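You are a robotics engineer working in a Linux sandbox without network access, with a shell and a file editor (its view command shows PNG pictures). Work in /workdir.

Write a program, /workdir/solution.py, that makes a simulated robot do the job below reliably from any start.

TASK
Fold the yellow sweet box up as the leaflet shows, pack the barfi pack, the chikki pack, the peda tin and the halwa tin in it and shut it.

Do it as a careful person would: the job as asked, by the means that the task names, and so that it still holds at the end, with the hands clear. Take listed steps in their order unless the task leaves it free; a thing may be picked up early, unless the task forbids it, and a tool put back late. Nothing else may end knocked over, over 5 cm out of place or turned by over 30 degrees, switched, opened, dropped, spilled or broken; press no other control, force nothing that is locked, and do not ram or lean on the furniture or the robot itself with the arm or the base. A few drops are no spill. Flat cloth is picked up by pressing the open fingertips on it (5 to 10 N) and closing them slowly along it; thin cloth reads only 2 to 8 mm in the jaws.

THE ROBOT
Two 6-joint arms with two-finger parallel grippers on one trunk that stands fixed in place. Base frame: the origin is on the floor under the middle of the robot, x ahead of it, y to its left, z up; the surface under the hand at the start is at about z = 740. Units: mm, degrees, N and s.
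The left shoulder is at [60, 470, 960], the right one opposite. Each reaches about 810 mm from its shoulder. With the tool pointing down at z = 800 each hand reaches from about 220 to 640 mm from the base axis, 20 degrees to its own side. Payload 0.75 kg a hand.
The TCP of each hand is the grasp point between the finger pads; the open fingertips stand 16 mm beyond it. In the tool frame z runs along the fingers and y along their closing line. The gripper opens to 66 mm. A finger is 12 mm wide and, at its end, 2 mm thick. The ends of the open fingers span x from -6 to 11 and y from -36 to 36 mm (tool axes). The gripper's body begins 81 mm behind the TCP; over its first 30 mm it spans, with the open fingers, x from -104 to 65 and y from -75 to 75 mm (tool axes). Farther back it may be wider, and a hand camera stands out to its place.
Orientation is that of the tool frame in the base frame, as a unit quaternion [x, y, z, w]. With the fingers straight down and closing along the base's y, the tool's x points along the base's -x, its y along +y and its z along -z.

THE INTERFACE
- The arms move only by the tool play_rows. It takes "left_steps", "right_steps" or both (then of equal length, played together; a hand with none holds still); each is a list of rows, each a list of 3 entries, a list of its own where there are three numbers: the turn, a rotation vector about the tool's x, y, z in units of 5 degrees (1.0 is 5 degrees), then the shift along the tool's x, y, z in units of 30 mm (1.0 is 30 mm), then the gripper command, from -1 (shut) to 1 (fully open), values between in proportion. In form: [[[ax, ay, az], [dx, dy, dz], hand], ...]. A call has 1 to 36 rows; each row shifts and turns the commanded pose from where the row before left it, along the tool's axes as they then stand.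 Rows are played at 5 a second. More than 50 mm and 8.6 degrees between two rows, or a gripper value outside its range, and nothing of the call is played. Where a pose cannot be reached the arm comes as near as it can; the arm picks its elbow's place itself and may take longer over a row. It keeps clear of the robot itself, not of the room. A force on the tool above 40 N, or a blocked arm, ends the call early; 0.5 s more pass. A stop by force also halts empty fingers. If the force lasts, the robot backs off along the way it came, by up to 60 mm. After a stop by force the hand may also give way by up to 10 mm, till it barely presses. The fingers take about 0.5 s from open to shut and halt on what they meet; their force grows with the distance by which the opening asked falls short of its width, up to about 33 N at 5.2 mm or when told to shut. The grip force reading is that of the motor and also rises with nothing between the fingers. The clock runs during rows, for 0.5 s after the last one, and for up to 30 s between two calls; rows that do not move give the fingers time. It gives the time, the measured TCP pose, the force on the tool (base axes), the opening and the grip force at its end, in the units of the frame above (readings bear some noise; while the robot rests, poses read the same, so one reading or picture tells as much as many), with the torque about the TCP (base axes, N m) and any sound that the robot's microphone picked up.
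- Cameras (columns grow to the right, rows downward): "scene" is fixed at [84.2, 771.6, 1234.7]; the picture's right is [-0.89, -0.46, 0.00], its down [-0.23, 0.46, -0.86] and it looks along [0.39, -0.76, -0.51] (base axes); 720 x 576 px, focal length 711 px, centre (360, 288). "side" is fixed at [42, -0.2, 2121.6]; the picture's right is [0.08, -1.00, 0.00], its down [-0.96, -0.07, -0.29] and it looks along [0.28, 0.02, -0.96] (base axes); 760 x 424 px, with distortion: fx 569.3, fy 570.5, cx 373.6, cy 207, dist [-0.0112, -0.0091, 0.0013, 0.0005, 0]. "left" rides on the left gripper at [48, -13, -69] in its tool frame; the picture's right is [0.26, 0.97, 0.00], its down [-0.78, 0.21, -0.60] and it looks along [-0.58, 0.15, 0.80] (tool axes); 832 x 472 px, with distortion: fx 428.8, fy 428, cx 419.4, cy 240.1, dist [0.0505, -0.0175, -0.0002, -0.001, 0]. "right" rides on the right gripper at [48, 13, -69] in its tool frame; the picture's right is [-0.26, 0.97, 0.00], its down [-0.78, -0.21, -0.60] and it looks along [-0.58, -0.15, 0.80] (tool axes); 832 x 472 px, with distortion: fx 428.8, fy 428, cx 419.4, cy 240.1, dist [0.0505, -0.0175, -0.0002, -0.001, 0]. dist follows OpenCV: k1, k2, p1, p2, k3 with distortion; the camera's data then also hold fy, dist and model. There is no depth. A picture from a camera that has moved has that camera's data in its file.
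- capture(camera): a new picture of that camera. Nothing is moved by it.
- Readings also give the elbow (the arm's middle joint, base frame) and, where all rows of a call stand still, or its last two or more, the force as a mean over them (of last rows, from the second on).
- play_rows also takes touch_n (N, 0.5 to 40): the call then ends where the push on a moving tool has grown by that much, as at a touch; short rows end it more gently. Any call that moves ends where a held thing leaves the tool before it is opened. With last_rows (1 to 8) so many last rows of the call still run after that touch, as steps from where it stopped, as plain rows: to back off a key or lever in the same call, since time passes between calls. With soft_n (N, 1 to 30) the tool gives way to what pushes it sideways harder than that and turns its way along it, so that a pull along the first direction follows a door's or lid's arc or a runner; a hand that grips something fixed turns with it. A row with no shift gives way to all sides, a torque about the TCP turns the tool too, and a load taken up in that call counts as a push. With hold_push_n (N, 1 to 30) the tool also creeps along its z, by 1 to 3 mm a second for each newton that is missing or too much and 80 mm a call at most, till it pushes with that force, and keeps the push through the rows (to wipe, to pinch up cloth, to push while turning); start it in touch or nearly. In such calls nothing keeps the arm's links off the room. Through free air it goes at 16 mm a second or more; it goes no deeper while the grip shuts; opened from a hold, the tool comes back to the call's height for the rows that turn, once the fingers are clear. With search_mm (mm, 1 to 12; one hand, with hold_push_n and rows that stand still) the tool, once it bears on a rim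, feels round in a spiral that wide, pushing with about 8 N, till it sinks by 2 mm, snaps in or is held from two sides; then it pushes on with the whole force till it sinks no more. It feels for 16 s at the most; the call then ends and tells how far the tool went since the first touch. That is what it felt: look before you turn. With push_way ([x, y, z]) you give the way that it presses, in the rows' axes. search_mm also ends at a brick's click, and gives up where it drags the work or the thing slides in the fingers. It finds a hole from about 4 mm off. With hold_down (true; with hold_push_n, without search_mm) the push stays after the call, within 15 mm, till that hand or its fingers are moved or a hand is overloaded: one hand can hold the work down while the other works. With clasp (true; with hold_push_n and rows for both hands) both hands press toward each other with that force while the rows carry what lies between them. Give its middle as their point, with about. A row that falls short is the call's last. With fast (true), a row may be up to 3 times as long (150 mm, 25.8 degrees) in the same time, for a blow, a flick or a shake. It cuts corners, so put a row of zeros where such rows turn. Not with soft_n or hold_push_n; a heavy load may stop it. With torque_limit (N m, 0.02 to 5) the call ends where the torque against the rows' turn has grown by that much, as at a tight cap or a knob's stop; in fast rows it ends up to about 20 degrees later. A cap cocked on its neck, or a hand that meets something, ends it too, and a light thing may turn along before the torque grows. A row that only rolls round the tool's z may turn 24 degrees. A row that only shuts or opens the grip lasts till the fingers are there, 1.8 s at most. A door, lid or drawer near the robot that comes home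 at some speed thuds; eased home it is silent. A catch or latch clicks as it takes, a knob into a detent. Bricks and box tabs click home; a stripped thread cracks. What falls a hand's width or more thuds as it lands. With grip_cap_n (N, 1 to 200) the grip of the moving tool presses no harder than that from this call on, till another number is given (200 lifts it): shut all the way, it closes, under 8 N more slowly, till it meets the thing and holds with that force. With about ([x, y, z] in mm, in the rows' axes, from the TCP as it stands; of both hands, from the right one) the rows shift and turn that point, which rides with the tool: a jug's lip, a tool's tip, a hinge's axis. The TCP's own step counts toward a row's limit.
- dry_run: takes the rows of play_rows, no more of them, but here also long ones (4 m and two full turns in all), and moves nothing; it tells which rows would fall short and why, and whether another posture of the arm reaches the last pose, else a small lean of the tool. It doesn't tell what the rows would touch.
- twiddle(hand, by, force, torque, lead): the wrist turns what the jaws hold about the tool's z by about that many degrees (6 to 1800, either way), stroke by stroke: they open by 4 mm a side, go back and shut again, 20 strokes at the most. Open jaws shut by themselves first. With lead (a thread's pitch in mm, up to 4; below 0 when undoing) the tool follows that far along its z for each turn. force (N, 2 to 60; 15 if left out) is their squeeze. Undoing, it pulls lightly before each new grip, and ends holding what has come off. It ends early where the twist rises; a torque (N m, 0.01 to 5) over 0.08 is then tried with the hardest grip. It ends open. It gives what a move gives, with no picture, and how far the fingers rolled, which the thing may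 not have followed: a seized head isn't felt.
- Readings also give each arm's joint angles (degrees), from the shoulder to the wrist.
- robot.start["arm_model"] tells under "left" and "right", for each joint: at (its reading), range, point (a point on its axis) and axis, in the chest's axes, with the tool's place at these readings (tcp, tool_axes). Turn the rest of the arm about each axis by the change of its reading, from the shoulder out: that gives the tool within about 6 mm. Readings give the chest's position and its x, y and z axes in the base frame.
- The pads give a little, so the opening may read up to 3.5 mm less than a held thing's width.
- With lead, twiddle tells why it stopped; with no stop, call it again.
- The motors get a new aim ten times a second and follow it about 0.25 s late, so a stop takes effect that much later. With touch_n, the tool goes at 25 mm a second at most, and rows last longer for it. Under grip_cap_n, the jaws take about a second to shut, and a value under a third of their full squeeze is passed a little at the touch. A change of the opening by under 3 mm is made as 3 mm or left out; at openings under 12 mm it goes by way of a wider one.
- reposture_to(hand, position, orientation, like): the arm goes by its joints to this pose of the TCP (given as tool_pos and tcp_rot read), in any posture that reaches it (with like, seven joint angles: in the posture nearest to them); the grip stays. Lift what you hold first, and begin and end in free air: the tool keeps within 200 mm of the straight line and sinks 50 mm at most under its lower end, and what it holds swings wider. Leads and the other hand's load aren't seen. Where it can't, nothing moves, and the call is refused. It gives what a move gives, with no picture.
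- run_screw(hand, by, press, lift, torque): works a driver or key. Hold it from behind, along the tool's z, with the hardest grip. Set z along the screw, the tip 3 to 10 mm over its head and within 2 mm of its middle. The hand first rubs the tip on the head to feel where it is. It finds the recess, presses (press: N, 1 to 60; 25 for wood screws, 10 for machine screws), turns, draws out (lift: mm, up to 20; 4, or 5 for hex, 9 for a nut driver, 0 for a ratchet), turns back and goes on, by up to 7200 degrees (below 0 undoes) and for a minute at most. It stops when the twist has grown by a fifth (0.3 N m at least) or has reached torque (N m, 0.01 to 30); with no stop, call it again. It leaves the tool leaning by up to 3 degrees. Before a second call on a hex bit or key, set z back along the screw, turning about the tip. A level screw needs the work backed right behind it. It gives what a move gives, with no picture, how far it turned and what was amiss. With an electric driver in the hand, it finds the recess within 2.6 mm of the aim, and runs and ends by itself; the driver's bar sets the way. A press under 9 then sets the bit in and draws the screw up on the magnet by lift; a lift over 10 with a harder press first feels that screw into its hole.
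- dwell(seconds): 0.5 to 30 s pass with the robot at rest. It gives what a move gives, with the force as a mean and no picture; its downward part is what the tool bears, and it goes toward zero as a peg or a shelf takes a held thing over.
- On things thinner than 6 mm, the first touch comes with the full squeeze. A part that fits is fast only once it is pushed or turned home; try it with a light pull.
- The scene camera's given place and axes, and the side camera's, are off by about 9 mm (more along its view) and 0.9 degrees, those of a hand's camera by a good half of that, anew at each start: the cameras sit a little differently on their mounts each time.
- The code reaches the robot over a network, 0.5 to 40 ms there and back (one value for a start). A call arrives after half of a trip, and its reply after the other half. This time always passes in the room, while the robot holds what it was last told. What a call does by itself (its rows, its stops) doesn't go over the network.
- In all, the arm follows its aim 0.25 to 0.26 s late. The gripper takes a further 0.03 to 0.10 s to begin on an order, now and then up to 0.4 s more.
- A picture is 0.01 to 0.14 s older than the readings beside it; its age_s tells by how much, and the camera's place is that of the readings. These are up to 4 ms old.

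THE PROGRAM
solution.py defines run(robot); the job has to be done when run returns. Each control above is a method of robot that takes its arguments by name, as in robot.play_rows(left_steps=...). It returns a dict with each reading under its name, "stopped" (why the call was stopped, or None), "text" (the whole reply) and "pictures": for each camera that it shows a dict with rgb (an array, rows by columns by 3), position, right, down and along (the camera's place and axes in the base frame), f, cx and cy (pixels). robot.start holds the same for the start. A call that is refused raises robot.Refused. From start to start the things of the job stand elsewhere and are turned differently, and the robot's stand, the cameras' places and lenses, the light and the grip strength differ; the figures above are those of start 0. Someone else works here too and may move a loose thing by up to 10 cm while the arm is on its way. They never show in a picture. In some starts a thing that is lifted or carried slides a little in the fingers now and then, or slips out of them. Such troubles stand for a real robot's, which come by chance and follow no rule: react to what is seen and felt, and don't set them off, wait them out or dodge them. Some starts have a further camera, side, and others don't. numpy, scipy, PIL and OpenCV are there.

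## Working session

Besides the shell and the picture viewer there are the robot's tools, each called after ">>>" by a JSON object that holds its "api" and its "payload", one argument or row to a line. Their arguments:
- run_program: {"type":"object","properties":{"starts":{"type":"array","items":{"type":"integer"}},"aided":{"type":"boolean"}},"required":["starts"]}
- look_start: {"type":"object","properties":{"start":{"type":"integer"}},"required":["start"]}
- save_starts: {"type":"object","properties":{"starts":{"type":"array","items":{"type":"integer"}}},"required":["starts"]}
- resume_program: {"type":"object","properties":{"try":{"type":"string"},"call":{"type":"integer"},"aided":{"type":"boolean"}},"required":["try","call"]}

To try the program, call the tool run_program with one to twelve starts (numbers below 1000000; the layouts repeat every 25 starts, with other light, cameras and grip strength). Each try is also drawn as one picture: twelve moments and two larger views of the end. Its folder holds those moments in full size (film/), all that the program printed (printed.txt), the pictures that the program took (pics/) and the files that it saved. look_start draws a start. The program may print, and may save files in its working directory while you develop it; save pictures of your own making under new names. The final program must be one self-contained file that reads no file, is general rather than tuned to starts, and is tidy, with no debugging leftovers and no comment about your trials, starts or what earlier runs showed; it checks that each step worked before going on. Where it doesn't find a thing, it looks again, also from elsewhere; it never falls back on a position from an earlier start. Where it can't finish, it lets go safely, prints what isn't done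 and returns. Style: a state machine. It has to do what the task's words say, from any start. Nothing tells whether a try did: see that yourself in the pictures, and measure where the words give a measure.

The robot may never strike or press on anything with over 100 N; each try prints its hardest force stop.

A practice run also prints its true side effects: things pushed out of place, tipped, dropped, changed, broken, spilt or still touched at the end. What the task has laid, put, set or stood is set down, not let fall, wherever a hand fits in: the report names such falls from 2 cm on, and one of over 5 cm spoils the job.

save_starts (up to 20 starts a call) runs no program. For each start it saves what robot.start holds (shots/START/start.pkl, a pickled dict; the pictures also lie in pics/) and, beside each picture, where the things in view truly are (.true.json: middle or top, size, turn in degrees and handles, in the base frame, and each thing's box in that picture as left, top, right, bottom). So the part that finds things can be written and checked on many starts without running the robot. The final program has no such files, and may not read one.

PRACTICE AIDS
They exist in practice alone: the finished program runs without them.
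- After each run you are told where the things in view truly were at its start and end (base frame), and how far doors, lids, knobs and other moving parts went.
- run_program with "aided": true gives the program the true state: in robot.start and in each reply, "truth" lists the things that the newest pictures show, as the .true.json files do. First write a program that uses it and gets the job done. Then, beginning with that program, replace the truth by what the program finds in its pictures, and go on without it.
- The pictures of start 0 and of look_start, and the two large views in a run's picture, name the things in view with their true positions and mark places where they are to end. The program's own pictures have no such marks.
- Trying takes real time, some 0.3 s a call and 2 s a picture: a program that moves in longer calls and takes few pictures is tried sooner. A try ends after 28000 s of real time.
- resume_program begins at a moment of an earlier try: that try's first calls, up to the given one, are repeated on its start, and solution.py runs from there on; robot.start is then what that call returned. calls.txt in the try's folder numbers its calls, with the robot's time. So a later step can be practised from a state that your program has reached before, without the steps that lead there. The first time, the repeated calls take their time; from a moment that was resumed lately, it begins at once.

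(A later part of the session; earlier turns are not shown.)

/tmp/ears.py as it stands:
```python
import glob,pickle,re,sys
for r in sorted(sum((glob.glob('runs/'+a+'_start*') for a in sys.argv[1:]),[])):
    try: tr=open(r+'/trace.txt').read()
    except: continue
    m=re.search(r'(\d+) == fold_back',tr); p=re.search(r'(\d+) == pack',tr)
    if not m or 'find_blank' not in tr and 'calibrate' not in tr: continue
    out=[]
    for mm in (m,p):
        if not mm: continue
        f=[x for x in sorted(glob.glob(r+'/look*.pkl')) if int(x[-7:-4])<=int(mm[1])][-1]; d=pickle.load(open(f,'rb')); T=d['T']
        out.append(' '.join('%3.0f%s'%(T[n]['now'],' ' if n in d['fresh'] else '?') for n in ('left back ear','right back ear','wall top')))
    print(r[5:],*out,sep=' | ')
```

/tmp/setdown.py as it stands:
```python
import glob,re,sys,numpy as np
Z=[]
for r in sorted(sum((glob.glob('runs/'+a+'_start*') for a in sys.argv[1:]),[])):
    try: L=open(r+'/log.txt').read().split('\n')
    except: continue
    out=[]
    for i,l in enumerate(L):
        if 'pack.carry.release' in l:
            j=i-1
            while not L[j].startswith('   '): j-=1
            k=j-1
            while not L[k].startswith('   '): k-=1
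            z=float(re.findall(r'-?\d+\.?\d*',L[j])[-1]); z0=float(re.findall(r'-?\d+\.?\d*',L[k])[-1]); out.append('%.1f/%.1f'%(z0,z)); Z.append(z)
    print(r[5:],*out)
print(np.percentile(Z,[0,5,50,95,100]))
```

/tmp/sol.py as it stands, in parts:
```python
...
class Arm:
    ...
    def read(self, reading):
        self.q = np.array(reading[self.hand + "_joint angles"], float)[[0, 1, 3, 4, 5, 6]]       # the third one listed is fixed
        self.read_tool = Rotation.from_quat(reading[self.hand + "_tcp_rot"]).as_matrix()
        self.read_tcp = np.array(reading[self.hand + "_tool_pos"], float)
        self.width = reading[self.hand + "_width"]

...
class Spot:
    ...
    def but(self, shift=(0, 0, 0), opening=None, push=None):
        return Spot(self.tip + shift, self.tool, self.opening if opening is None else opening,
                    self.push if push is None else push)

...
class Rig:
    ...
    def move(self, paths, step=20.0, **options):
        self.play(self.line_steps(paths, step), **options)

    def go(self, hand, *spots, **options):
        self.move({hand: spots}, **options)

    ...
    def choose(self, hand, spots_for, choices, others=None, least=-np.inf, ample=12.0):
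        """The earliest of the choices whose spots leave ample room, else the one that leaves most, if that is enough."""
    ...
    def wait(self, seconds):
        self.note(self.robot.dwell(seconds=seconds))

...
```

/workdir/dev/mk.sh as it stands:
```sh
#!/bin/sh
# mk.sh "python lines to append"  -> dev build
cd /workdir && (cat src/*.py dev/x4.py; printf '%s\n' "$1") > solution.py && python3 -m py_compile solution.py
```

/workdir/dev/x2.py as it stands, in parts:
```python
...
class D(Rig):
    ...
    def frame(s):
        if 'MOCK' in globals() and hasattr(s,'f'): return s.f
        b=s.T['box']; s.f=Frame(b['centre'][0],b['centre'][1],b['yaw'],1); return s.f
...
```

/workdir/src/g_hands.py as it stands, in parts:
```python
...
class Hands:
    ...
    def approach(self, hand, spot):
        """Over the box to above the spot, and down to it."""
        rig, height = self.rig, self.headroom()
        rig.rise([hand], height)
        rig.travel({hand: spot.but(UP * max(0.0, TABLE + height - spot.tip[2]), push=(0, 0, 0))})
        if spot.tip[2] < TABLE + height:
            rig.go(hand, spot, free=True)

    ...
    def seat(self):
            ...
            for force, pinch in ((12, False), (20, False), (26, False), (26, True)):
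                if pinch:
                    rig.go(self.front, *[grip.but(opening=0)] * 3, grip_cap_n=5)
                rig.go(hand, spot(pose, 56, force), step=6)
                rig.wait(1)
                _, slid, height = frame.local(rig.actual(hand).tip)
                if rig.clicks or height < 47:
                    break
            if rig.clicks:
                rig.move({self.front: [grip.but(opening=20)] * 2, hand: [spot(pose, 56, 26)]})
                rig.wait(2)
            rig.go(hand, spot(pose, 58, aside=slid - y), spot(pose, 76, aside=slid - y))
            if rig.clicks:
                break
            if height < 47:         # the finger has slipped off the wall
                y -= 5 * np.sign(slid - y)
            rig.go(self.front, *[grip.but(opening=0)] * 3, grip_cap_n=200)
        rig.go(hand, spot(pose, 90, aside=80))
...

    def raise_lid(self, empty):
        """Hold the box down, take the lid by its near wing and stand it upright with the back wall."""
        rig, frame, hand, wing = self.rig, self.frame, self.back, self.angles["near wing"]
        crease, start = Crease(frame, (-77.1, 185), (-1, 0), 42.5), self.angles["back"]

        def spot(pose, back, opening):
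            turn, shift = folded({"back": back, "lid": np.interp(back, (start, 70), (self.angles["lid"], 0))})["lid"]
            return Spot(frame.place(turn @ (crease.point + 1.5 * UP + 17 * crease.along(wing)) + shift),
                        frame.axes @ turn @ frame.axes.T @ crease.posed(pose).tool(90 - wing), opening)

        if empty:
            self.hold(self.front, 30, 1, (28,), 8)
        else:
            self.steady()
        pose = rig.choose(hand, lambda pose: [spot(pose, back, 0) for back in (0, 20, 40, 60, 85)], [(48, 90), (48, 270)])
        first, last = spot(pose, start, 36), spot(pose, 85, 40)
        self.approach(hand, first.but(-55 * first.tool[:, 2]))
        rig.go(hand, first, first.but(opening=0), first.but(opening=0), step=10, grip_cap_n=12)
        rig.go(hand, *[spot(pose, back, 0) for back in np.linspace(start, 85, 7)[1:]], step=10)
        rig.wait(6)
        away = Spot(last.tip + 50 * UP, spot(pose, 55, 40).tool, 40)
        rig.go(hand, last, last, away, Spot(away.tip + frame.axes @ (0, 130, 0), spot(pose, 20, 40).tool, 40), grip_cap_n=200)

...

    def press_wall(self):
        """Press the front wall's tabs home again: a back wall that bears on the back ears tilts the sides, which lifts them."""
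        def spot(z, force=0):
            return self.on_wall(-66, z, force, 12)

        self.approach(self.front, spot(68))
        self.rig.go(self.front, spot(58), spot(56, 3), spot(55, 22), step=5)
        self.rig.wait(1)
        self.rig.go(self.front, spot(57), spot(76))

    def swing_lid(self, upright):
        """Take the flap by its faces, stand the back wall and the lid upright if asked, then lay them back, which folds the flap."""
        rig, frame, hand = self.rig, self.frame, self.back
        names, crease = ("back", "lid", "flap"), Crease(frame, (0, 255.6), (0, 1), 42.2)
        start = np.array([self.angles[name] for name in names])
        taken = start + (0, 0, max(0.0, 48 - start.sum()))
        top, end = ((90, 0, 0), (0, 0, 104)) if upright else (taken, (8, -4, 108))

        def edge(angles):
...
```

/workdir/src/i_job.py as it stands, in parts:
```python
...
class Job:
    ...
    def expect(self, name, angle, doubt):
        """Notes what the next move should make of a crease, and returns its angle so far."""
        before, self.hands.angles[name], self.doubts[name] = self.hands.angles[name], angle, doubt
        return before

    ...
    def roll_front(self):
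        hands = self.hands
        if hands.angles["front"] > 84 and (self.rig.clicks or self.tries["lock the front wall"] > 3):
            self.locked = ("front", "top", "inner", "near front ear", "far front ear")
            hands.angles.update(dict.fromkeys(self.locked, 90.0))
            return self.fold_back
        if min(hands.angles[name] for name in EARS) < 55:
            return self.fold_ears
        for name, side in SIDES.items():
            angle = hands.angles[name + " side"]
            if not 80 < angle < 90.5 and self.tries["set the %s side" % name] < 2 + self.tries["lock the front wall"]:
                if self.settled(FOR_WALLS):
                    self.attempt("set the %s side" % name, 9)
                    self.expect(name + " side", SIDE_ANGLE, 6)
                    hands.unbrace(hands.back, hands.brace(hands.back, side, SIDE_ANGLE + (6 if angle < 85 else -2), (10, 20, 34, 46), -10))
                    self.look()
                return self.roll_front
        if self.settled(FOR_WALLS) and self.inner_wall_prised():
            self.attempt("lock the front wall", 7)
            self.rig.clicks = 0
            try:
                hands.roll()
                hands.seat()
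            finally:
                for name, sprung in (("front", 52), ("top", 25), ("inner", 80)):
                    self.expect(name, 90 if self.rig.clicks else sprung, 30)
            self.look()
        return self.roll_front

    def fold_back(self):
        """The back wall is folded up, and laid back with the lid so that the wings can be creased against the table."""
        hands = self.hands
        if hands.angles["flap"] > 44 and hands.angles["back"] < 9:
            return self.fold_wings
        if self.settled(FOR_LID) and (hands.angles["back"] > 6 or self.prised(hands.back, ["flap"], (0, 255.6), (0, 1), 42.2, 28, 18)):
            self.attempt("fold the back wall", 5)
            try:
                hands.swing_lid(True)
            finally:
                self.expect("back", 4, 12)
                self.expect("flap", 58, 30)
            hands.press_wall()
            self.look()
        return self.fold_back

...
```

```bash
cd /workdir; python3 - <<'E'
p='src/g_hands.py'; s=open(p).read()
a=s.index("    def press_wall(self):"); b=s.index("    def swing_lid(")
s=s[:a]+s[b:]
s=s.replace('''    def raise_lid(self, empty):''','''    def press_wall(self):
        """Press the front wall's top flat, with the fingertips across it, so that the tabs sit deep in their slots."""
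        rig, hand = self.rig, self.front

        def spot(facing, z, force=0):
            return self.frame.spot((0, -65.5, z), (0, 0, facing), 0, (0, 0, -force))

        facing = rig.choose(hand, lambda facing: [spot(facing, 55), spot(facing, 100)], (270, 90))
        self.approach(hand, spot(facing, 68))
        rig.go(hand, spot(facing, 58), spot(facing, 56, 3), spot(facing, 55, 25), step=5)
        rig.wait(1)
        rig.go(hand, spot(facing, 57), spot(facing, 76))

    def raise_lid(self, empty):''')
s=s.replace("""            if rig.clicks:
                rig.move({self.front: [grip.but(opening=20)] * 2""","""            if rig.clicks and height > 47:
                rig.move({self.front: [grip.but(opening=20)] * 2""")
open(p,'w').write(s)
p='src/i_job.py'; s=open(p).read()
s=s.replace("""            hands.angles.update(dict.fromkeys(self.locked, 90.0))
            return self.fold_back""","""            hands.angles.update(dict.fromkeys(self.locked, 90.0))
            hands.press_wall()
            return self.fold_back""")
s=s.replace("""                self.expect("flap", 58, 30)
            hands.press_wall()
""","""                self.expect("flap", 58, 30)
            hands.press_wall()      # a back wall that bears on the back ears tilts the sides, which lifts the tabs
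""")
open(p,'w').write(s)
E
grep -n -B3 -A3 press_wall src/i_job.py
```

```text
325-        if hands.angles["front"] > 84 and (self.rig.clicks or self.tries["lock the front wall"] > 3):
326-            self.locked = ("front", "top", "inner", "near front ear", "far front ear")
327-            hands.angles.update(dict.fromkeys(self.locked, 90.0))
328:            hands.press_wall()
329-            return self.fold_back
330-        if min(hands.angles[name] for name in EARS) < 55:
331-            return self.fold_ears
--
362-            finally:
363-                self.expect("back", 4, 12)
364-                self.expect("flap", 58, 30)
365:            hands.press_wall()      # a back wall that bears on the back ears tilts the sides, which lifts the tabs
366-            self.look()
367-        return self.fold_back
368-
--
397-            finally:
398-                self.expect("back", 30, 15)
399-                self.expect("lid", 2 + self.hands.angles["lid"] / 2, 6)
400:            self.hands.press_wall()
401-            self.look()
402-        return self.raise_lid
403-
```

```bash
cd /workdir; sh dev/mk.sh "STRICT=0"
```

```text
(no output)
```

>>> {"api": "run_program", "payload": {
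  "starts": [105,301,319,307,310,314],
  "aided": true
}}

```text
start 105: the program ran to its end; ended at 1490 s after 605 calls; force stops 0; side effects: none; picture: runs/166_start105/film.png
truly, at the start (base frame, mm): yellow sweet box middle [418.0, 35.0, 741.0], turned -30.0 degrees; barfi pack middle [331.0, -399.0, 751.0], turned -109.0 degrees; yellow sweet box inside top [418.0, 36.0, 743.0], turned -30.0 degrees; chikki pack middle [494.0, -307.0, 750.0], turned 118.0 degrees; peda tin middle [520.0, 355.0, 751.0], turned -73.0 degrees; halwa tin middle [342.0, 288.0, 751.0], turned -138.0 degrees; yellow sweet box inner wall middle [340.0, -99.0, 741.0], turned to -0.0 degrees (shut 90.0, open 0.0); yellow sweet box wall top middle [354.0, -75.0, 741.0], turned to -0.0 degrees (shut 90.0, open 0.0); yellow sweet box front wall middle [369.0, -50.0, 741.0], turned to -0.0 degrees (shut 90.0, open 0.0); yellow sweet box left side middle [325.0, 88.0, 741.0], turned to -0.0 degrees (shut 90.0, open 0.0); yellow sweet box left back ear middle [373.0, 172.0, 741.0], turned to 0.0 degrees (shut 90.0, open 0.0); yellow sweet box right front ear middle [461.0, -103.0, 741.0], turned to -0.0 degrees (shut 90.0, open 0.0); yellow sweet box left front ear middle [276.0, 4.0, 741.0], turned to -0.0 degrees (shut 90.0, open 0.0); yellow sweet box back wall middle [466.0, 119.0, 741.0], turned to -0.0 degrees (shut 90.0, open 0.0); yellow sweet box left lid wing middle [431.0, 249.0, 741.0], turned to 0.0 degrees (shut 90.0, open 0.0); yellow sweet box right side middle [510.0, -19.0, 741.0], turned to -0.0 degrees (shut 90.0, open 0.0)
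truly, at the end (base frame, mm): yellow sweet box middle [374.0, 9.0, 741.0], turned 0.0 degrees; barfi pack middle [412.0, -4.0, 754.0], turned -180.0 degrees; yellow sweet box inside top [374.0, 11.0, 743.0], turned 0.0 degrees; chikki pack middle [341.0, -8.0, 753.0], turned -179.0 degrees; halwa tin middle [344.0, 47.0, 754.0], turned -138.0 degrees; yellow sweet box back wall middle [374.0, 82.0, 767.0], turned to 87.7 degrees (shut 90.0, open 0.0); yellow sweet box wall top middle [375.0, -59.0, 793.0], turned to 87.1 degrees (shut 90.0, open 0.0); yellow sweet box right back ear middle [427.0, 78.0, 767.0], turned to 89.5 degrees (shut 90.0, open 0.0); yellow sweet box left back ear middle [320.0, 77.0, 767.0], turned to 89.5 degrees (shut 90.0, open 0.0); yellow sweet box front wall middle [375.0, -63.0, 767.0], turned to 89.4 degrees (shut 90.0, open 0.0); yellow sweet box inner wall middle [375.0, -55.0, 768.0], turned to 92.1 degrees (shut 90.0, open 0.0); yellow sweet box left front ear middle [322.0, -60.0, 767.0], turned to 89.6 degrees (shut 90.0, open 0.0); yellow sweet box lid flap middle [375.0, -51.0, 768.0], turned to 85.7 degrees (shut 90.0, open 0.0); yellow sweet box lid middle [374.0, 16.0, 790.0], turned to 94.0 degrees (shut 90.0, open 0.0); yellow sweet box right lid wing middle [450.0, 14.0, 771.0], turned to 94.3 degrees (shut 90.0, open 0.0); yellow sweet box left lid wing middle [299.0, 13.0, 771.0], turned to 94.4 degrees (shut 90.0, open 0.0)
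truly, parts that move: yellow sweet box inner wall turns from 90 (shut) to 0 (open) degrees: -0 at the start, -0 to 134 on the way, 92.1 at the end; yellow sweet box wall top turns from 90 (shut) to 0 (open) degrees: -0 at the start, -0 to 93.9 on the way, 87.1 at the end; yellow sweet box front wall turns from 90 (shut) to 0 (open) degrees: -0 at the start, -0.2 to 90.6 on the way, 89.4 at the end; yellow sweet box left side turns from 90 (shut) to 0 (open) degrees: -0 at the start, -0 to 158.3 on the way, 89.6 at the end; yellow sweet box left back ear turns from 90 (shut) to 0 (open) degrees: 0 at the start, -70.1 to 172 on the way, 89.5 at the end; yellow sweet box right front ear turns from 90 (shut) to 0 (open) degrees: -0 at the start, -43.5 to 172 on the way, 89.6 at the end; yellow sweet box left front ear turns from 90 (shut) to 0 (open) degrees: -0 at the start, -70.1 to 172 on the way, 89.6 at the end; yellow sweet box back wall turns from 90 (shut) to 0 (open) degrees: -0 at the start, -1.1 to 90.6 on the way, 87.7 at the end
171 prise >> stopped in row 10 (right hand): the held thing left the tool; the commanded pose is now
172 prise >> stopped in row 1 (right hand): the held thing left the tool; the commanded pose is now 
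DONE 605 t=1490 {'bring the box to its place of work': 5, 'prise up the inner': 2, 'prise up the far

start 301: the program ran to its end; ended at 1385 s after 549 calls; force stops 0; side effects: none; picture: runs/166_start301/film.png
truly, at the start (base frame, mm): yellow sweet box middle [462.0, -43.0, 741.0], turned -178.0 degrees; barfi pack middle [406.0, -399.0, 751.0], turned 127.0 degrees; yellow sweet box inside top [462.0, -45.0, 743.0], turned -178.0 degrees; chikki pack middle [590.0, -342.0, 750.0], turned -156.0 degrees; peda tin middle [383.0, 247.0, 751.0], turned 31.0 degrees; halwa tin middle [470.0, 318.0, 751.0], turned -121.0 degrees; yellow sweet box right front ear middle [352.0, 51.0, 741.0], turned to -0.0 degrees (shut 90.0, open 0.0); yellow sweet box right lid wing middle [371.0, -238.0, 741.0], turned to 0.0 degrees (shut 90.0, open 0.0); yellow sweet box right back ear middle [357.0, -143.0, 741.0], turned to 0.0 degrees (shut 90.0, open 0.0); yellow sweet box inner wall middle [458.0, 111.0, 741.0], turned to -0.0 degrees (shut 90.0, open 0.0); yellow sweet box wall top middle [458.0, 83.0, 741.0], turned to -0.0 degrees (shut 90.0, open 0.0); yellow sweet box lid middle [467.0, -232.0, 741.0], turned to 0.0 degrees (shut 90.0, open 0.0); yellow sweet box front wall middle [459.0, 54.0, 741.0], turned to -0.0 degrees (shut 90.0, open 0.0); yellow sweet box back wall middle [464.0, -141.0, 741.0], turned to -0.0 degrees (shut 90.0, open 0.0); yellow sweet box right side middle [355.0, -46.0, 741.0], turned to -0.0 degrees (shut 90.0, open 0.0); yellow sweet box lid flap middle [469.0, -320.0, 741.0], turned to 0.0 degrees (shut 90.0, open 0.0)
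truly, at the end (base frame, mm): yellow sweet box middle [376.0, -12.0, 741.0], turned 179.0 degrees; barfi pack middle [413.0, 3.0, 754.0], turned -180.0 degrees; yellow sweet box inside top [376.0, -13.0, 743.0], turned 179.0 degrees; chikki pack middle [340.0, 5.0, 753.0], turned 180.0 degrees; peda tin middle [412.0, -51.0, 754.0], turned 32.0 degrees; halwa tin middle [347.0, -52.0, 754.0], turned -122.0 degrees; yellow sweet box back wall middle [375.0, -84.0, 767.0], turned to 87.6 degrees (shut 90.0, open 0.0); yellow sweet box wall top middle [377.0, 57.0, 793.0], turned to 87.9 degrees (shut 90.0, open 0.0); yellow sweet box left back ear middle [429.0, -81.0, 767.0], turned to 89.5 degrees (shut 90.0, open 0.0); yellow sweet box right back ear middle [322.0, -80.0, 767.0], turned to 89.5 degrees (shut 90.0, open 0.0); yellow sweet box front wall middle [377.0, 60.0, 767.0], turned to 89.5 degrees (shut 90.0, open 0.0); yellow sweet box inner wall middle [377.0, 53.0, 768.0], turned to 91.6 degrees (shut 90.0, open 0.0); yellow sweet box left front ear middle [429.0, 56.0, 767.0], turned to 89.6 degrees (shut 90.0, open 0.0); yellow sweet box right front ear middle [324.0, 57.0, 767.0], turned to 89.6 degrees (shut 90.0, open 0.0); yellow sweet box lid flap middle [377.0, 49.0, 768.0], turned to 85.6 degrees (shut 90.0, open 0.0); yellow sweet box lid middle [376.0, -19.0, 791.0], turned to 93.9 degrees (shut 90.0, open 0.0)
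truly, parts that move: yellow sweet box right front ear turns from 90 (shut) to 0 (open) degrees: -0 at the start, -69 to 172 on the way, 89.6 at the end; yellow sweet box right lid wing turns from 90 (shut) to 0 (open) degrees: 0 at the start, 0 to 164.9 on the way, 93.2 at the end; yellow sweet box right back ear turns from 90 (shut) to 0 (open) degrees: 0 at the start, -69 to 172 on the way, 89.5 at the end; yellow sweet box inner wall turns from 90 (shut) to 0 (open) degrees: -0 at the start, -0 to 134.1 on the way, 91.6 at the end; yellow sweet box wall top turns from 90 (shut) to 0 (open) degrees: -0 at the start, -0 to 93.9 on the way, 87.9 at the end; yellow sweet box lid turns from 90 (shut) to 0 (open) degrees: 0 at the start, -0.8 to 93.9 on the way, 93.9 at the end; yellow sweet box front wall turns from 90 (shut) to 0 (open) degrees: -0 at the start, -0.2 to 90.6 on the way, 89.5 at the end; yellow sweet box back wall turns from 90 (shut) to 0 (open) degrees: -0 at the start, -1.1 to 90.5 on the way, 87.6 at the end
255 seat >> stopped in row 3 (left hand): the held thing left the tool; the commanded pose is now th
DONE 549 t=1385 {'bring the box to its place of work': 3}

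start 319: the program ran to its end; ended at 1523 s after 603 calls; force stops 0; side effects: none; picture: runs/166_start319/film.png
truly, at the start (base frame, mm): yellow sweet box middle [470.0, -42.0, 741.0], turned -162.0 degrees; barfi pack middle [378.0, -393.0, 751.0], turned 90.0 degrees; yellow sweet box inside top [470.0, -43.0, 743.0], turned -162.0 degrees; chikki pack middle [383.0, -482.0, 750.0], turned -2.0 degrees; peda tin middle [495.0, 317.0, 751.0], turned -177.0 degrees; halwa tin middle [378.0, 230.0, 751.0], turned -83.0 degrees; yellow sweet box right lid wing middle [439.0, -254.0, 741.0], turned to 0.0 degrees (shut 90.0, open 0.0); yellow sweet box lid middle [529.0, -221.0, 741.0], turned to 0.0 degrees (shut 90.0, open 0.0); yellow sweet box right back ear middle [398.0, -167.0, 741.0], turned to 0.0 degrees (shut 90.0, open 0.0); yellow sweet box lid flap middle [556.0, -304.0, 741.0], turned to 0.0 degrees (shut 90.0, open 0.0); yellow sweet box inner wall middle [421.0, 105.0, 741.0], turned to -0.0 degrees (shut 90.0, open 0.0); yellow sweet box right front ear middle [338.0, 18.0, 741.0], turned to -0.0 degrees (shut 90.0, open 0.0); yellow sweet box wall top middle [430.0, 78.0, 741.0], turned to -0.0 degrees (shut 90.0, open 0.0); yellow sweet box front wall middle [439.0, 51.0, 741.0], turned to -0.0 degrees (shut 90.0, open 0.0); yellow sweet box back wall middle [500.0, -134.0, 741.0], turned to -0.0 degrees (shut 90.0, open 0.0); yellow sweet box left lid wing middle [621.0, -194.0, 741.0], turned to 0.0 degrees (shut 90.0, open 0.0)
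truly, at the end (base frame, mm): yellow sweet box middle [373.0, -6.0, 741.0], turned 179.0 degrees; barfi pack middle [408.0, 10.0, 754.0], turned 179.0 degrees; yellow sweet box inside top [373.0, -8.0, 743.0], turned 179.0 degrees; chikki pack middle [338.0, 9.0, 753.0], turned -1.0 degrees; peda tin middle [406.0, -44.0, 754.0], turned -178.0 degrees; halwa tin middle [342.0, -43.0, 754.0], turned -84.0 degrees; yellow sweet box back wall middle [372.0, -79.0, 767.0], turned to 87.5 degrees (shut 90.0, open 0.0); yellow sweet box wall top middle [374.0, 63.0, 793.0], turned to 87.3 degrees (shut 90.0, open 0.0); yellow sweet box left back ear middle [426.0, -75.0, 767.0], turned to 89.5 degrees (shut 90.0, open 0.0); yellow sweet box right back ear middle [319.0, -74.0, 767.0], turned to 89.4 degrees (shut 90.0, open 0.0); yellow sweet box front wall middle [374.0, 66.0, 767.0], turned to 89.5 degrees (shut 90.0, open 0.0); yellow sweet box inner wall middle [374.0, 59.0, 768.0], turned to 92.2 degrees (shut 90.0, open 0.0); yellow sweet box left front ear middle [427.0, 62.0, 767.0], turned to 89.6 degrees (shut 90.0, open 0.0); yellow sweet box lid flap middle [374.0, 54.0, 773.0], turned to 87.5 degrees (shut 90.0, open 0.0); yellow sweet box right front ear middle [322.0, 63.0, 767.0], turned to 89.6 degrees (shut 90.0, open 0.0); yellow sweet box lid middle [373.0, -13.0, 793.0], turned to 91.9 degrees (shut 90.0, open 0.0)
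truly, parts that move: yellow sweet box right lid wing turns from 90 (shut) to 0 (open) degrees: 0 at the start, 0 to 161 on the way, 95 at the end; yellow sweet box lid turns from 90 (shut) to 0 (open) degrees: 0 at the start, -1 to 92 on the way, 91.9 at the end; yellow sweet box right back ear turns from 90 (shut) to 0 (open) degrees: 0 at the start, -66.6 to 167.6 on the way, 89.4 at the end; yellow sweet box lid flap turns from 90 (shut) to 0 (open) degrees: 0 at the start, 0 to 107.4 on the way, 87.5 at the end; yellow sweet box inner wall turns from 90 (shut) to 0 (open) degrees: -0 at the start, -0 to 127 on the way, 92.2 at the end; yellow sweet box right front ear turns from 90 (shut) to 0 (open) degrees: -0 at the start, -66.7 to 172 on the way, 89.6 at the end; yellow sweet box wall top turns from 90 (shut) to 0 (open) degrees: -0 at the start, -0 to 91.7 on the way, 87.3 at the end; yellow sweet box front wall turns from 90 (shut) to 0 (open) degrees: -0 at the start, -0.2 to 90.6 on the way, 89.5 at the end
307 seat >> stopped in row 1 (left hand): the held thing left the tool; the commanded pose is now th
DONE 603 t=1523 {'bring the box to its place of work': 4, 'prise up the inner': 2, 'prise up the far

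start 307: the program ran to its end; ended at 1439 s after 578 calls; force stops 0; side effects: none; picture: runs/166_start307/film.png
truly, at the start (base frame, mm): yellow sweet box middle [424.0, -110.0, 741.0], turned 0.0 degrees; barfi pack middle [273.0, -371.0, 751.0], turned 83.0 degrees; yellow sweet box inside top [424.0, -109.0, 743.0], turned 0.0 degrees; chikki pack middle [479.0, -457.0, 750.0], turned -19.0 degrees; peda tin middle [383.0, 248.0, 751.0], turned -97.0 degrees; halwa tin middle [255.0, 262.0, 751.0], turned -158.0 degrees; yellow sweet box left lid wing middle [329.0, 83.0, 741.0], turned to 0.0 degrees (shut 90.0, open 0.0); yellow sweet box lid middle [425.0, 79.0, 741.0], turned to 0.0 degrees (shut 90.0, open 0.0); yellow sweet box left back ear middle [318.0, -13.0, 741.0], turned to 0.0 degrees (shut 90.0, open 0.0); yellow sweet box back wall middle [425.0, -13.0, 741.0], turned to -0.0 degrees (shut 90.0, open 0.0); yellow sweet box lid flap middle [426.0, 166.0, 741.0], turned to 0.0 degrees (shut 90.0, open 0.0); yellow sweet box right lid wing middle [521.0, 81.0, 741.0], turned to 0.0 degrees (shut 90.0, open 0.0); yellow sweet box left side middle [317.0, -110.0, 741.0], turned to -0.0 degrees (shut 90.0, open 0.0); yellow sweet box inner wall middle [423.0, -265.0, 741.0], turned to -0.0 degrees (shut 90.0, open 0.0); yellow sweet box wall top middle [423.0, -237.0, 741.0], turned to -0.0 degrees (shut 90.0, open 0.0); yellow sweet box right back ear middle [532.0, -14.0, 741.0], turned to 0.0 degrees (shut 90.0, open 0.0)
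truly, at the end (base frame, mm): yellow sweet box middle [376.0, 8.0, 741.0], turned 1.0 degrees; barfi pack middle [414.0, -6.0, 754.0], turned 0.0 degrees; yellow sweet box inside top [376.0, 10.0, 743.0], turned 1.0 degrees; chikki pack middle [342.0, -11.0, 753.0], turned 1.0 degrees; peda tin middle [413.0, 42.0, 754.0], turned -97.0 degrees; halwa tin middle [349.0, 46.0, 754.0], turned -156.0 degrees; yellow sweet box back wall middle [376.0, 81.0, 767.0], turned to 87.6 degrees (shut 90.0, open 0.0); yellow sweet box wall top middle [377.0, -61.0, 793.0], turned to 88.9 degrees (shut 90.0, open 0.0); yellow sweet box right back ear middle [429.0, 77.0, 767.0], turned to 89.4 degrees (shut 90.0, open 0.0); yellow sweet box left back ear middle [322.0, 76.0, 767.0], turned to 89.8 degrees (shut 90.0, open 0.0); yellow sweet box front wall middle [377.0, -64.0, 767.0], turned to 89.4 degrees (shut 90.0, open 0.0); yellow sweet box inner wall middle [377.0, -57.0, 767.0], turned to 90.3 degrees (shut 90.0, open 0.0); yellow sweet box right front ear middle [429.0, -60.0, 767.0], turned to 89.6 degrees (shut 90.0, open 0.0); yellow sweet box left front ear middle [324.0, -61.0, 767.0], turned to 89.6 degrees (shut 90.0, open 0.0); yellow sweet box lid flap middle [377.0, -52.0, 770.0], turned to 86.8 degrees (shut 90.0, open 0.0); yellow sweet box lid middle [376.0, 15.0, 792.0], turned to 92.9 degrees (shut 90.0, open 0.0)
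truly, parts that move: yellow sweet box left lid wing turns from 90 (shut) to 0 (open) degrees: 0 at the start, 0 to 161.3 on the way, 91.2 at the end; yellow sweet box lid turns from 90 (shut) to 0 (open) degrees: 0 at the start, -1.1 to 93 on the way, 92.9 at the end; yellow sweet box left back ear turns from 90 (shut) to 0 (open) degrees: 0 at the start, -69.8 to 167 on the way, 89.8 at the end; yellow sweet box back wall turns from 90 (shut) to 0 (open) degrees: -0 at the start, -0.5 to 90.6 on the way, 87.6 at the end; yellow sweet box lid flap turns from 90 (shut) to 0 (open) degrees: 0 at the start, 0 to 107.6 on the way, 86.8 at the end; yellow sweet box right lid wing turns from 90 (shut) to 0 (open) degrees: 0 at the start, 0 to 172 on the way, 98.3 at the end; yellow sweet box left side turns from 90 (shut) to 0 (open) degrees: -0 at the start, -0 to 158.2 on the way, 89.3 at the end; yellow sweet box inner wall turns from 90 (shut) to 0 (open) degrees: -0 at the start, -0 to 132.8 on the way, 90.3 at the end
288 seat >> stopped in row 3 (right hand): the held thing left the tool; the commanded pose is now t
DONE 578 t=1438 {'bring the box to its place of work': 3, 'prise up the far side': 2}

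start 310: the program ran to its end; ended at 1613 s after 649 calls; force stops 0; side effects: none; picture: runs/166_start310/film.png
truly, at the start (base frame, mm): yellow sweet box middle [434.0, -116.0, 741.0], turned 12.0 degrees; barfi pack middle [447.0, -443.0, 751.0], turned -180.0 degrees; yellow sweet box inside top [433.0, -114.0, 743.0], turned 12.0 degrees; chikki pack middle [638.0, -434.0, 750.0], turned 126.0 degrees; peda tin middle [523.0, 320.0, 751.0], turned 35.0 degrees; halwa tin middle [334.0, 274.0, 751.0], turned -97.0 degrees; yellow sweet box lid middle [394.0, 69.0, 741.0], turned to -0.0 degrees (shut 90.0, open 0.0); yellow sweet box left lid wing middle [299.0, 52.0, 741.0], turned to 0.0 degrees (shut 90.0, open 0.0); yellow sweet box lid flap middle [376.0, 155.0, 741.0], turned to 0.0 degrees (shut 90.0, open 0.0); yellow sweet box left front ear middle [350.0, -234.0, 741.0], turned to -0.0 degrees (shut 90.0, open 0.0); yellow sweet box inner wall middle [466.0, -267.0, 741.0], turned to -0.0 degrees (shut 90.0, open 0.0); yellow sweet box wall top middle [460.0, -239.0, 741.0], turned to -0.0 degrees (shut 90.0, open 0.0); yellow sweet box front wall middle [454.0, -211.0, 741.0], turned to -0.0 degrees (shut 90.0, open 0.0); yellow sweet box back wall middle [413.0, -21.0, 741.0], turned to -0.0 degrees (shut 90.0, open 0.0); yellow sweet box left back ear middle [309.0, -44.0, 741.0], turned to 0.0 degrees (shut 90.0, open 0.0); yellow sweet box right lid wing middle [488.0, 92.0, 741.0], turned to 0.0 degrees (shut 90.0, open 0.0)
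truly, at the end (base frame, mm): yellow sweet box middle [372.0, 10.0, 741.0], turned 1.0 degrees; barfi pack middle [404.0, -5.0, 754.0], turned -179.0 degrees; yellow sweet box inside top [372.0, 12.0, 743.0], turned 1.0 degrees; chikki pack middle [337.0, -8.0, 753.0], turned -179.0 degrees; peda tin middle [407.0, 53.0, 754.0], turned 36.0 degrees; halwa tin middle [344.0, 50.0, 754.0], turned -99.0 degrees; yellow sweet box back wall middle [371.0, 83.0, 767.0], turned to 87.5 degrees (shut 90.0, open 0.0); yellow sweet box right back ear middle [424.0, 80.0, 767.0], turned to 89.4 degrees (shut 90.0, open 0.0); yellow sweet box wall top middle [373.0, -58.0, 793.0], turned to 88.4 degrees (shut 90.0, open 0.0); yellow sweet box left back ear middle [318.0, 78.0, 767.0], turned to 89.4 degrees (shut 90.0, open 0.0); yellow sweet box front wall middle [373.0, -62.0, 767.0], turned to 89.4 degrees (shut 90.0, open 0.0); yellow sweet box inner wall middle [373.0, -55.0, 768.0], turned to 90.8 degrees (shut 90.0, open 0.0); yellow sweet box right front ear middle [425.0, -57.0, 767.0], turned to 89.6 degrees (shut 90.0, open 0.0); yellow sweet box left front ear middle [320.0, -59.0, 767.0], turned to 89.6 degrees (shut 90.0, open 0.0); yellow sweet box lid flap middle [373.0, -50.0, 771.0], turned to 87.1 degrees (shut 90.0, open 0.0); yellow sweet box lid middle [372.0, 17.0, 792.0], turned to 92.6 degrees (shut 90.0, open 0.0)
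truly, parts that move: yellow sweet box lid turns from 90 (shut) to 0 (open) degrees: -0 at the start, -0.9 to 92.6 on the way, 92.6 at the end; yellow sweet box left lid wing turns from 90 (shut) to 0 (open) degrees: 0 at the start, 0 to 161.9 on the way, 93.9 at the end; yellow sweet box lid flap turns from 90 (shut) to 0 (open) degrees: 0 at the start, 0 to 110.3 on the way, 87.1 at the end; yellow sweet box left front ear turns from 90 (shut) to 0 (open) degrees: -0 at the start, -70 to 171.3 on the way, 89.6 at the end; yellow sweet box inner wall turns from 90 (shut) to 0 (open) degrees: -0 at the start, -0 to 132.7 on the way, 90.8 at the end; yellow sweet box wall top turns from 90 (shut) to 0 (open) degrees: -0 at the start, -0 to 90.7 on the way, 88.4 at the end; yellow sweet box front wall turns from 90 (shut) to 0 (open) degrees: -0 at the start, -0.2 to 90.6 on the way, 89.4 at the end; yellow sweet box back wall turns from 90 (shut) to 0 (open) degrees: -0 at the start, -0.2 to 90.5 on the way, 87.5 at the end
187 prise >> stopped in row 10 (right hand): the held thing left the tool; the commanded pose is now
188 prise >> stopped in row 1 (right hand): the held thing left the tool; the commanded pose is now 
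315 seat >> stopped in row 3 (right hand): the held thing left the tool; the commanded pose is now t
576 carry >> stopped in row 5 (left hand): the held thing left the tool; the commanded pose is now t
Starting the step 'pack' over: stopped in row 5 (left hand): the held thing left the tool; the comma
DONE 649 t=1613 {'bring the box to its place of work': 4, 'prise up the inner': 2, 'prise up the far

start 314: the program ran to its end; ended at 1571 s after 635 calls; force stops 0; side effects: none; picture: runs/166_start314/film.png
truly, at the start (base frame, mm): yellow sweet box middle [407.0, -36.0, 741.0], turned 32.0 degrees; barfi pack middle [323.0, -366.0, 751.0], turned -104.0 degrees; yellow sweet box inside top [406.0, -35.0, 743.0], turned 32.0 degrees; chikki pack middle [641.0, -400.0, 750.0], turned 0.0 degrees; peda tin middle [493.0, 300.0, 751.0], turned -91.0 degrees; halwa tin middle [421.0, 371.0, 751.0], turned -90.0 degrees; yellow sweet box right lid wing middle [386.0, 178.0, 741.0], turned to 0.0 degrees (shut 90.0, open 0.0); yellow sweet box right back ear middle [446.0, 103.0, 741.0], turned to 0.0 degrees (shut 90.0, open 0.0); yellow sweet box lid middle [307.0, 124.0, 741.0], turned to -0.0 degrees (shut 90.0, open 0.0); yellow sweet box back wall middle [356.0, 46.0, 741.0], turned to -0.0 degrees (shut 90.0, open 0.0); yellow sweet box lid flap middle [260.0, 198.0, 741.0], turned to 0.0 degrees (shut 90.0, open 0.0); yellow sweet box left side middle [317.0, -93.0, 741.0], turned to -0.0 degrees (shut 90.0, open 0.0); yellow sweet box left front ear middle [369.0, -176.0, 741.0], turned to -0.0 degrees (shut 90.0, open 0.0); yellow sweet box right side middle [498.0, 21.0, 741.0], turned to -0.0 degrees (shut 90.0, open 0.0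); yellow sweet box left lid wing middle [223.0, 75.0, 741.0], turned to 0.0 degrees (shut 90.0, open 0.0); yellow sweet box front wall middle [459.0, -119.0, 741.0], turned to -0.0 degrees (shut 90.0, open 0.0)
truly, at the end (base frame, mm): yellow sweet box middle [380.0, 8.0, 741.0], turned 2.0 degrees; barfi pack middle [416.0, -5.0, 754.0], turned -179.0 degrees; yellow sweet box inside top [380.0, 10.0, 743.0], turned 2.0 degrees; chikki pack middle [344.0, -9.0, 753.0], turned 2.0 degrees; peda tin middle [412.0, 48.0, 754.0], turned -90.0 degrees; halwa tin middle [349.0, 48.0, 754.0], turned -89.0 degrees; yellow sweet box wall top middle [382.0, -60.0, 793.0], turned to 89.9 degrees (shut 90.0, open 0.0); yellow sweet box back wall middle [378.0, 81.0, 767.0], turned to 87.6 degrees (shut 90.0, open 0.0); yellow sweet box right back ear middle [431.0, 78.0, 767.0], turned to 89.9 degrees (shut 90.0, open 0.0); yellow sweet box front wall middle [382.0, -64.0, 767.0], turned to 89.5 degrees (shut 90.0, open 0.0); yellow sweet box left back ear middle [326.0, 75.0, 767.0], turned to 89.5 degrees (shut 90.0, open 0.0); yellow sweet box inner wall middle [382.0, -57.0, 767.0], turned to 89.7 degrees (shut 90.0, open 0.0); yellow sweet box left front ear middle [331.0, -62.0, 767.0], turned to 89.6 degrees (shut 90.0, open 0.0); yellow sweet box right front ear middle [435.0, -59.0, 767.0], turned to 89.6 degrees (shut 90.0, open 0.0); yellow sweet box lid flap middle [382.0, -52.0, 769.0], turned to 86.0 degrees (shut 90.0, open 0.0); yellow sweet box lid middle [380.0, 15.0, 791.0], turned to 93.3 degrees (shut 90.0, open 0.0)
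truly, parts that move: yellow sweet box right lid wing turns from 90 (shut) to 0 (open) degrees: 0 at the start, 0 to 169.6 on the way, 90.8 at the end; yellow sweet box right back ear turns from 90 (shut) to 0 (open) degrees: 0 at the start, -31.8 to 172 on the way, 89.9 at the end; yellow sweet box lid turns from 90 (shut) to 0 (open) degrees: -0 at the start, -1.1 to 93.4 on the way, 93.3 at the end; yellow sweet box back wall turns from 90 (shut) to 0 (open) degrees: -0 at the start, -1.1 to 90.5 on the way, 87.6 at the end; yellow sweet box lid flap turns from 90 (shut) to 0 (open) degrees: 0 at the start, 0 to 111.1 on the way, 86 at the end; yellow sweet box left side turns from 90 (shut) to 0 (open) degrees: -0 at the start, -0 to 158.9 on the way, 90.9 at the end; yellow sweet box left front ear turns from 90 (shut) to 0 (open) degrees: -0 at the start, -71.9 to 172 on the way, 89.6 at the end; yellow sweet box right side turns from 90 (shut) to 0 (open) degrees: -0 at the start, -0 to 147.8 on the way, 89.3 at the end
239 fold_ear >> stopped in row 23 (right hand): the held thing left the tool; the commanded pose is 
300 seat >> stopped in row 3 (right hand): the held thing left the tool; the commanded pose is now t
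DONE 635 t=1571 {'bring the box to its place of work': 5, 'prise up the far side': 2, 'prise up the
```

```bash
cd /workdir; grep -h '!call' runs/166_start*/trace.txt | awk '{$1="";$2="";print}' | grep -i 'press_wall\|finish' | head; echo ---; grep -h 'dwel.*press_wall' runs/166_start*/log.txt | sed 's/.*wait//' | grep -o 'F\[[^]]*\] w0' | awk '{print $(NF-1)}' | tr -d ']' | sort -n | tr '\n' ' '; echo; python3 /tmp/ears.py 166; python3 /tmp/setdown.py 166; for r in runs/166_start*; do grep ' look ' $r/trace.txt | tail -1 | cut -c1-120; done; grep -h -c repo runs/166_start*/log.txt; grep -v '!call' runs/166_start310/trace.txt | sed -n '/^57[0-9]/,/^60[0-9]/p' | cut -c1-150 | head -14
```

```text
---
30 31 31 31 32 32 32 32 33 33 33 34 34 35 35 35 37 37 
166_start105 |  94   94   92  |  94   94   87 
166_start301 |  94   94   92  |  94   94   88 
166_start307 |  92   94   90  |  92   94   89 
166_start310 |  89   94   90  |  89   94   88 
166_start314 |  92   94   92  |  92   94   90 
166_start319 |  95   91   91  |  95   91   87 
166_start105 -0.7/-0.4 0.9/-0.2 -2.6/0.1 0.4/-0.2
166_start301 2.2/0.9 -0.8/1.2 3.6/0.6 2.9/-0.3
166_start307 2.4/0.2 1.2/0.2 -2.3/-1.1 -2.1/-0.5
166_start310 0.8/4.2 -0.2/0.2 3.0/0.7 2.4/0.7
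166_start314 0.1/0.0 -2.7/-0.9 0.8/-0.6 1.8/0.0
166_start319 -0.3/-0.6 2.3/1.4 -0.7/-1.0 -0.4/-0.7
[-1.1   -0.985  0.     1.37   4.2  ]
604 look 0.96 [375 9 0] e0.6,0.4,0.5 to=53(87) in=106(92) ffe=86
548 look 0.98 [377 -11 -0] e1.4,1.4,0.7 to=62(88) in=61(92) ffe=86(90) fbe=86(90) nfe=86(90)
577 look 1.00 [373 7 1] e-3.1,-1.3,-0.4 to=55(89) in=45(90) ffe=86(90) fbe=86(89) nfe=86(90)
648 look 0.98 [372 10 1] e0.2,0.4,-0.4 to=65(88) ffe=85(90) nfe=109(90)
634 look 0.99 [375 4 2] e-4.6,-3.6,-0.4 to=99(90) ffe=86(90) fbe=86(90) nfe=86(90)
602 look 0.99 [373 -8 -1] e-0.1,-1.6,0.2 to=67(87) in=74(92) ffe=86(90) nfe=108(90)
4
4
4
8
6
4
572 above halwa 0.3:[-0.4 -0.5] 4
576 carry >> stopped in row 5 (left hand): the held thing left the tool; the commanded pose is now the measured one
Starting the step 'pack' over: stopped in row 5 (left hand): the held thing left the tool; the commanded pose is now the measured one
588 look 0.99 [371 15 1] e0.7,0.5,-0.4 fbe=77(90)
591 peer halwa [498. 337.] 2.3:[441. 347.  13.] e [ 2.3 -1. ]  z 11.0 t 0
595 peer halwa [441. 347.] 0.8:[441. 347.  21.] e [ 2.3 -1.1]  z 11.0 t 0
600 above halwa 0.5:[-0.  -0.5] -18
```

```bash
cd /workdir; sed -i 's/spot(facing, 55, 25), step=5/spot(facing, 55, 24), step=5/' src/g_hands.py; cat src/*.py > solution.py; python3 -m py_compile solution.py; python3 -m pyflakes solution.py 2>/dev/null; cp solution.py /tmp/solution_167.py; rm -rf /tmp/src_167; cp -r src /tmp/src_167; grep -n -i 'start [0-9]\|trial\|debug\|truth\|open(' solution.py; wc solution.py
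```

```text
656:                    trial = start.copy()
657:                    trial[k] += count * scale * self.doubt[k]
658:                    cost = self.cost(trial) if self.ranges[k, 0] < trial[k] < self.ranges[k, 1] else np.inf
660:                        best, self.values = cost, trial
  1947  12784 104794 solution.py
```

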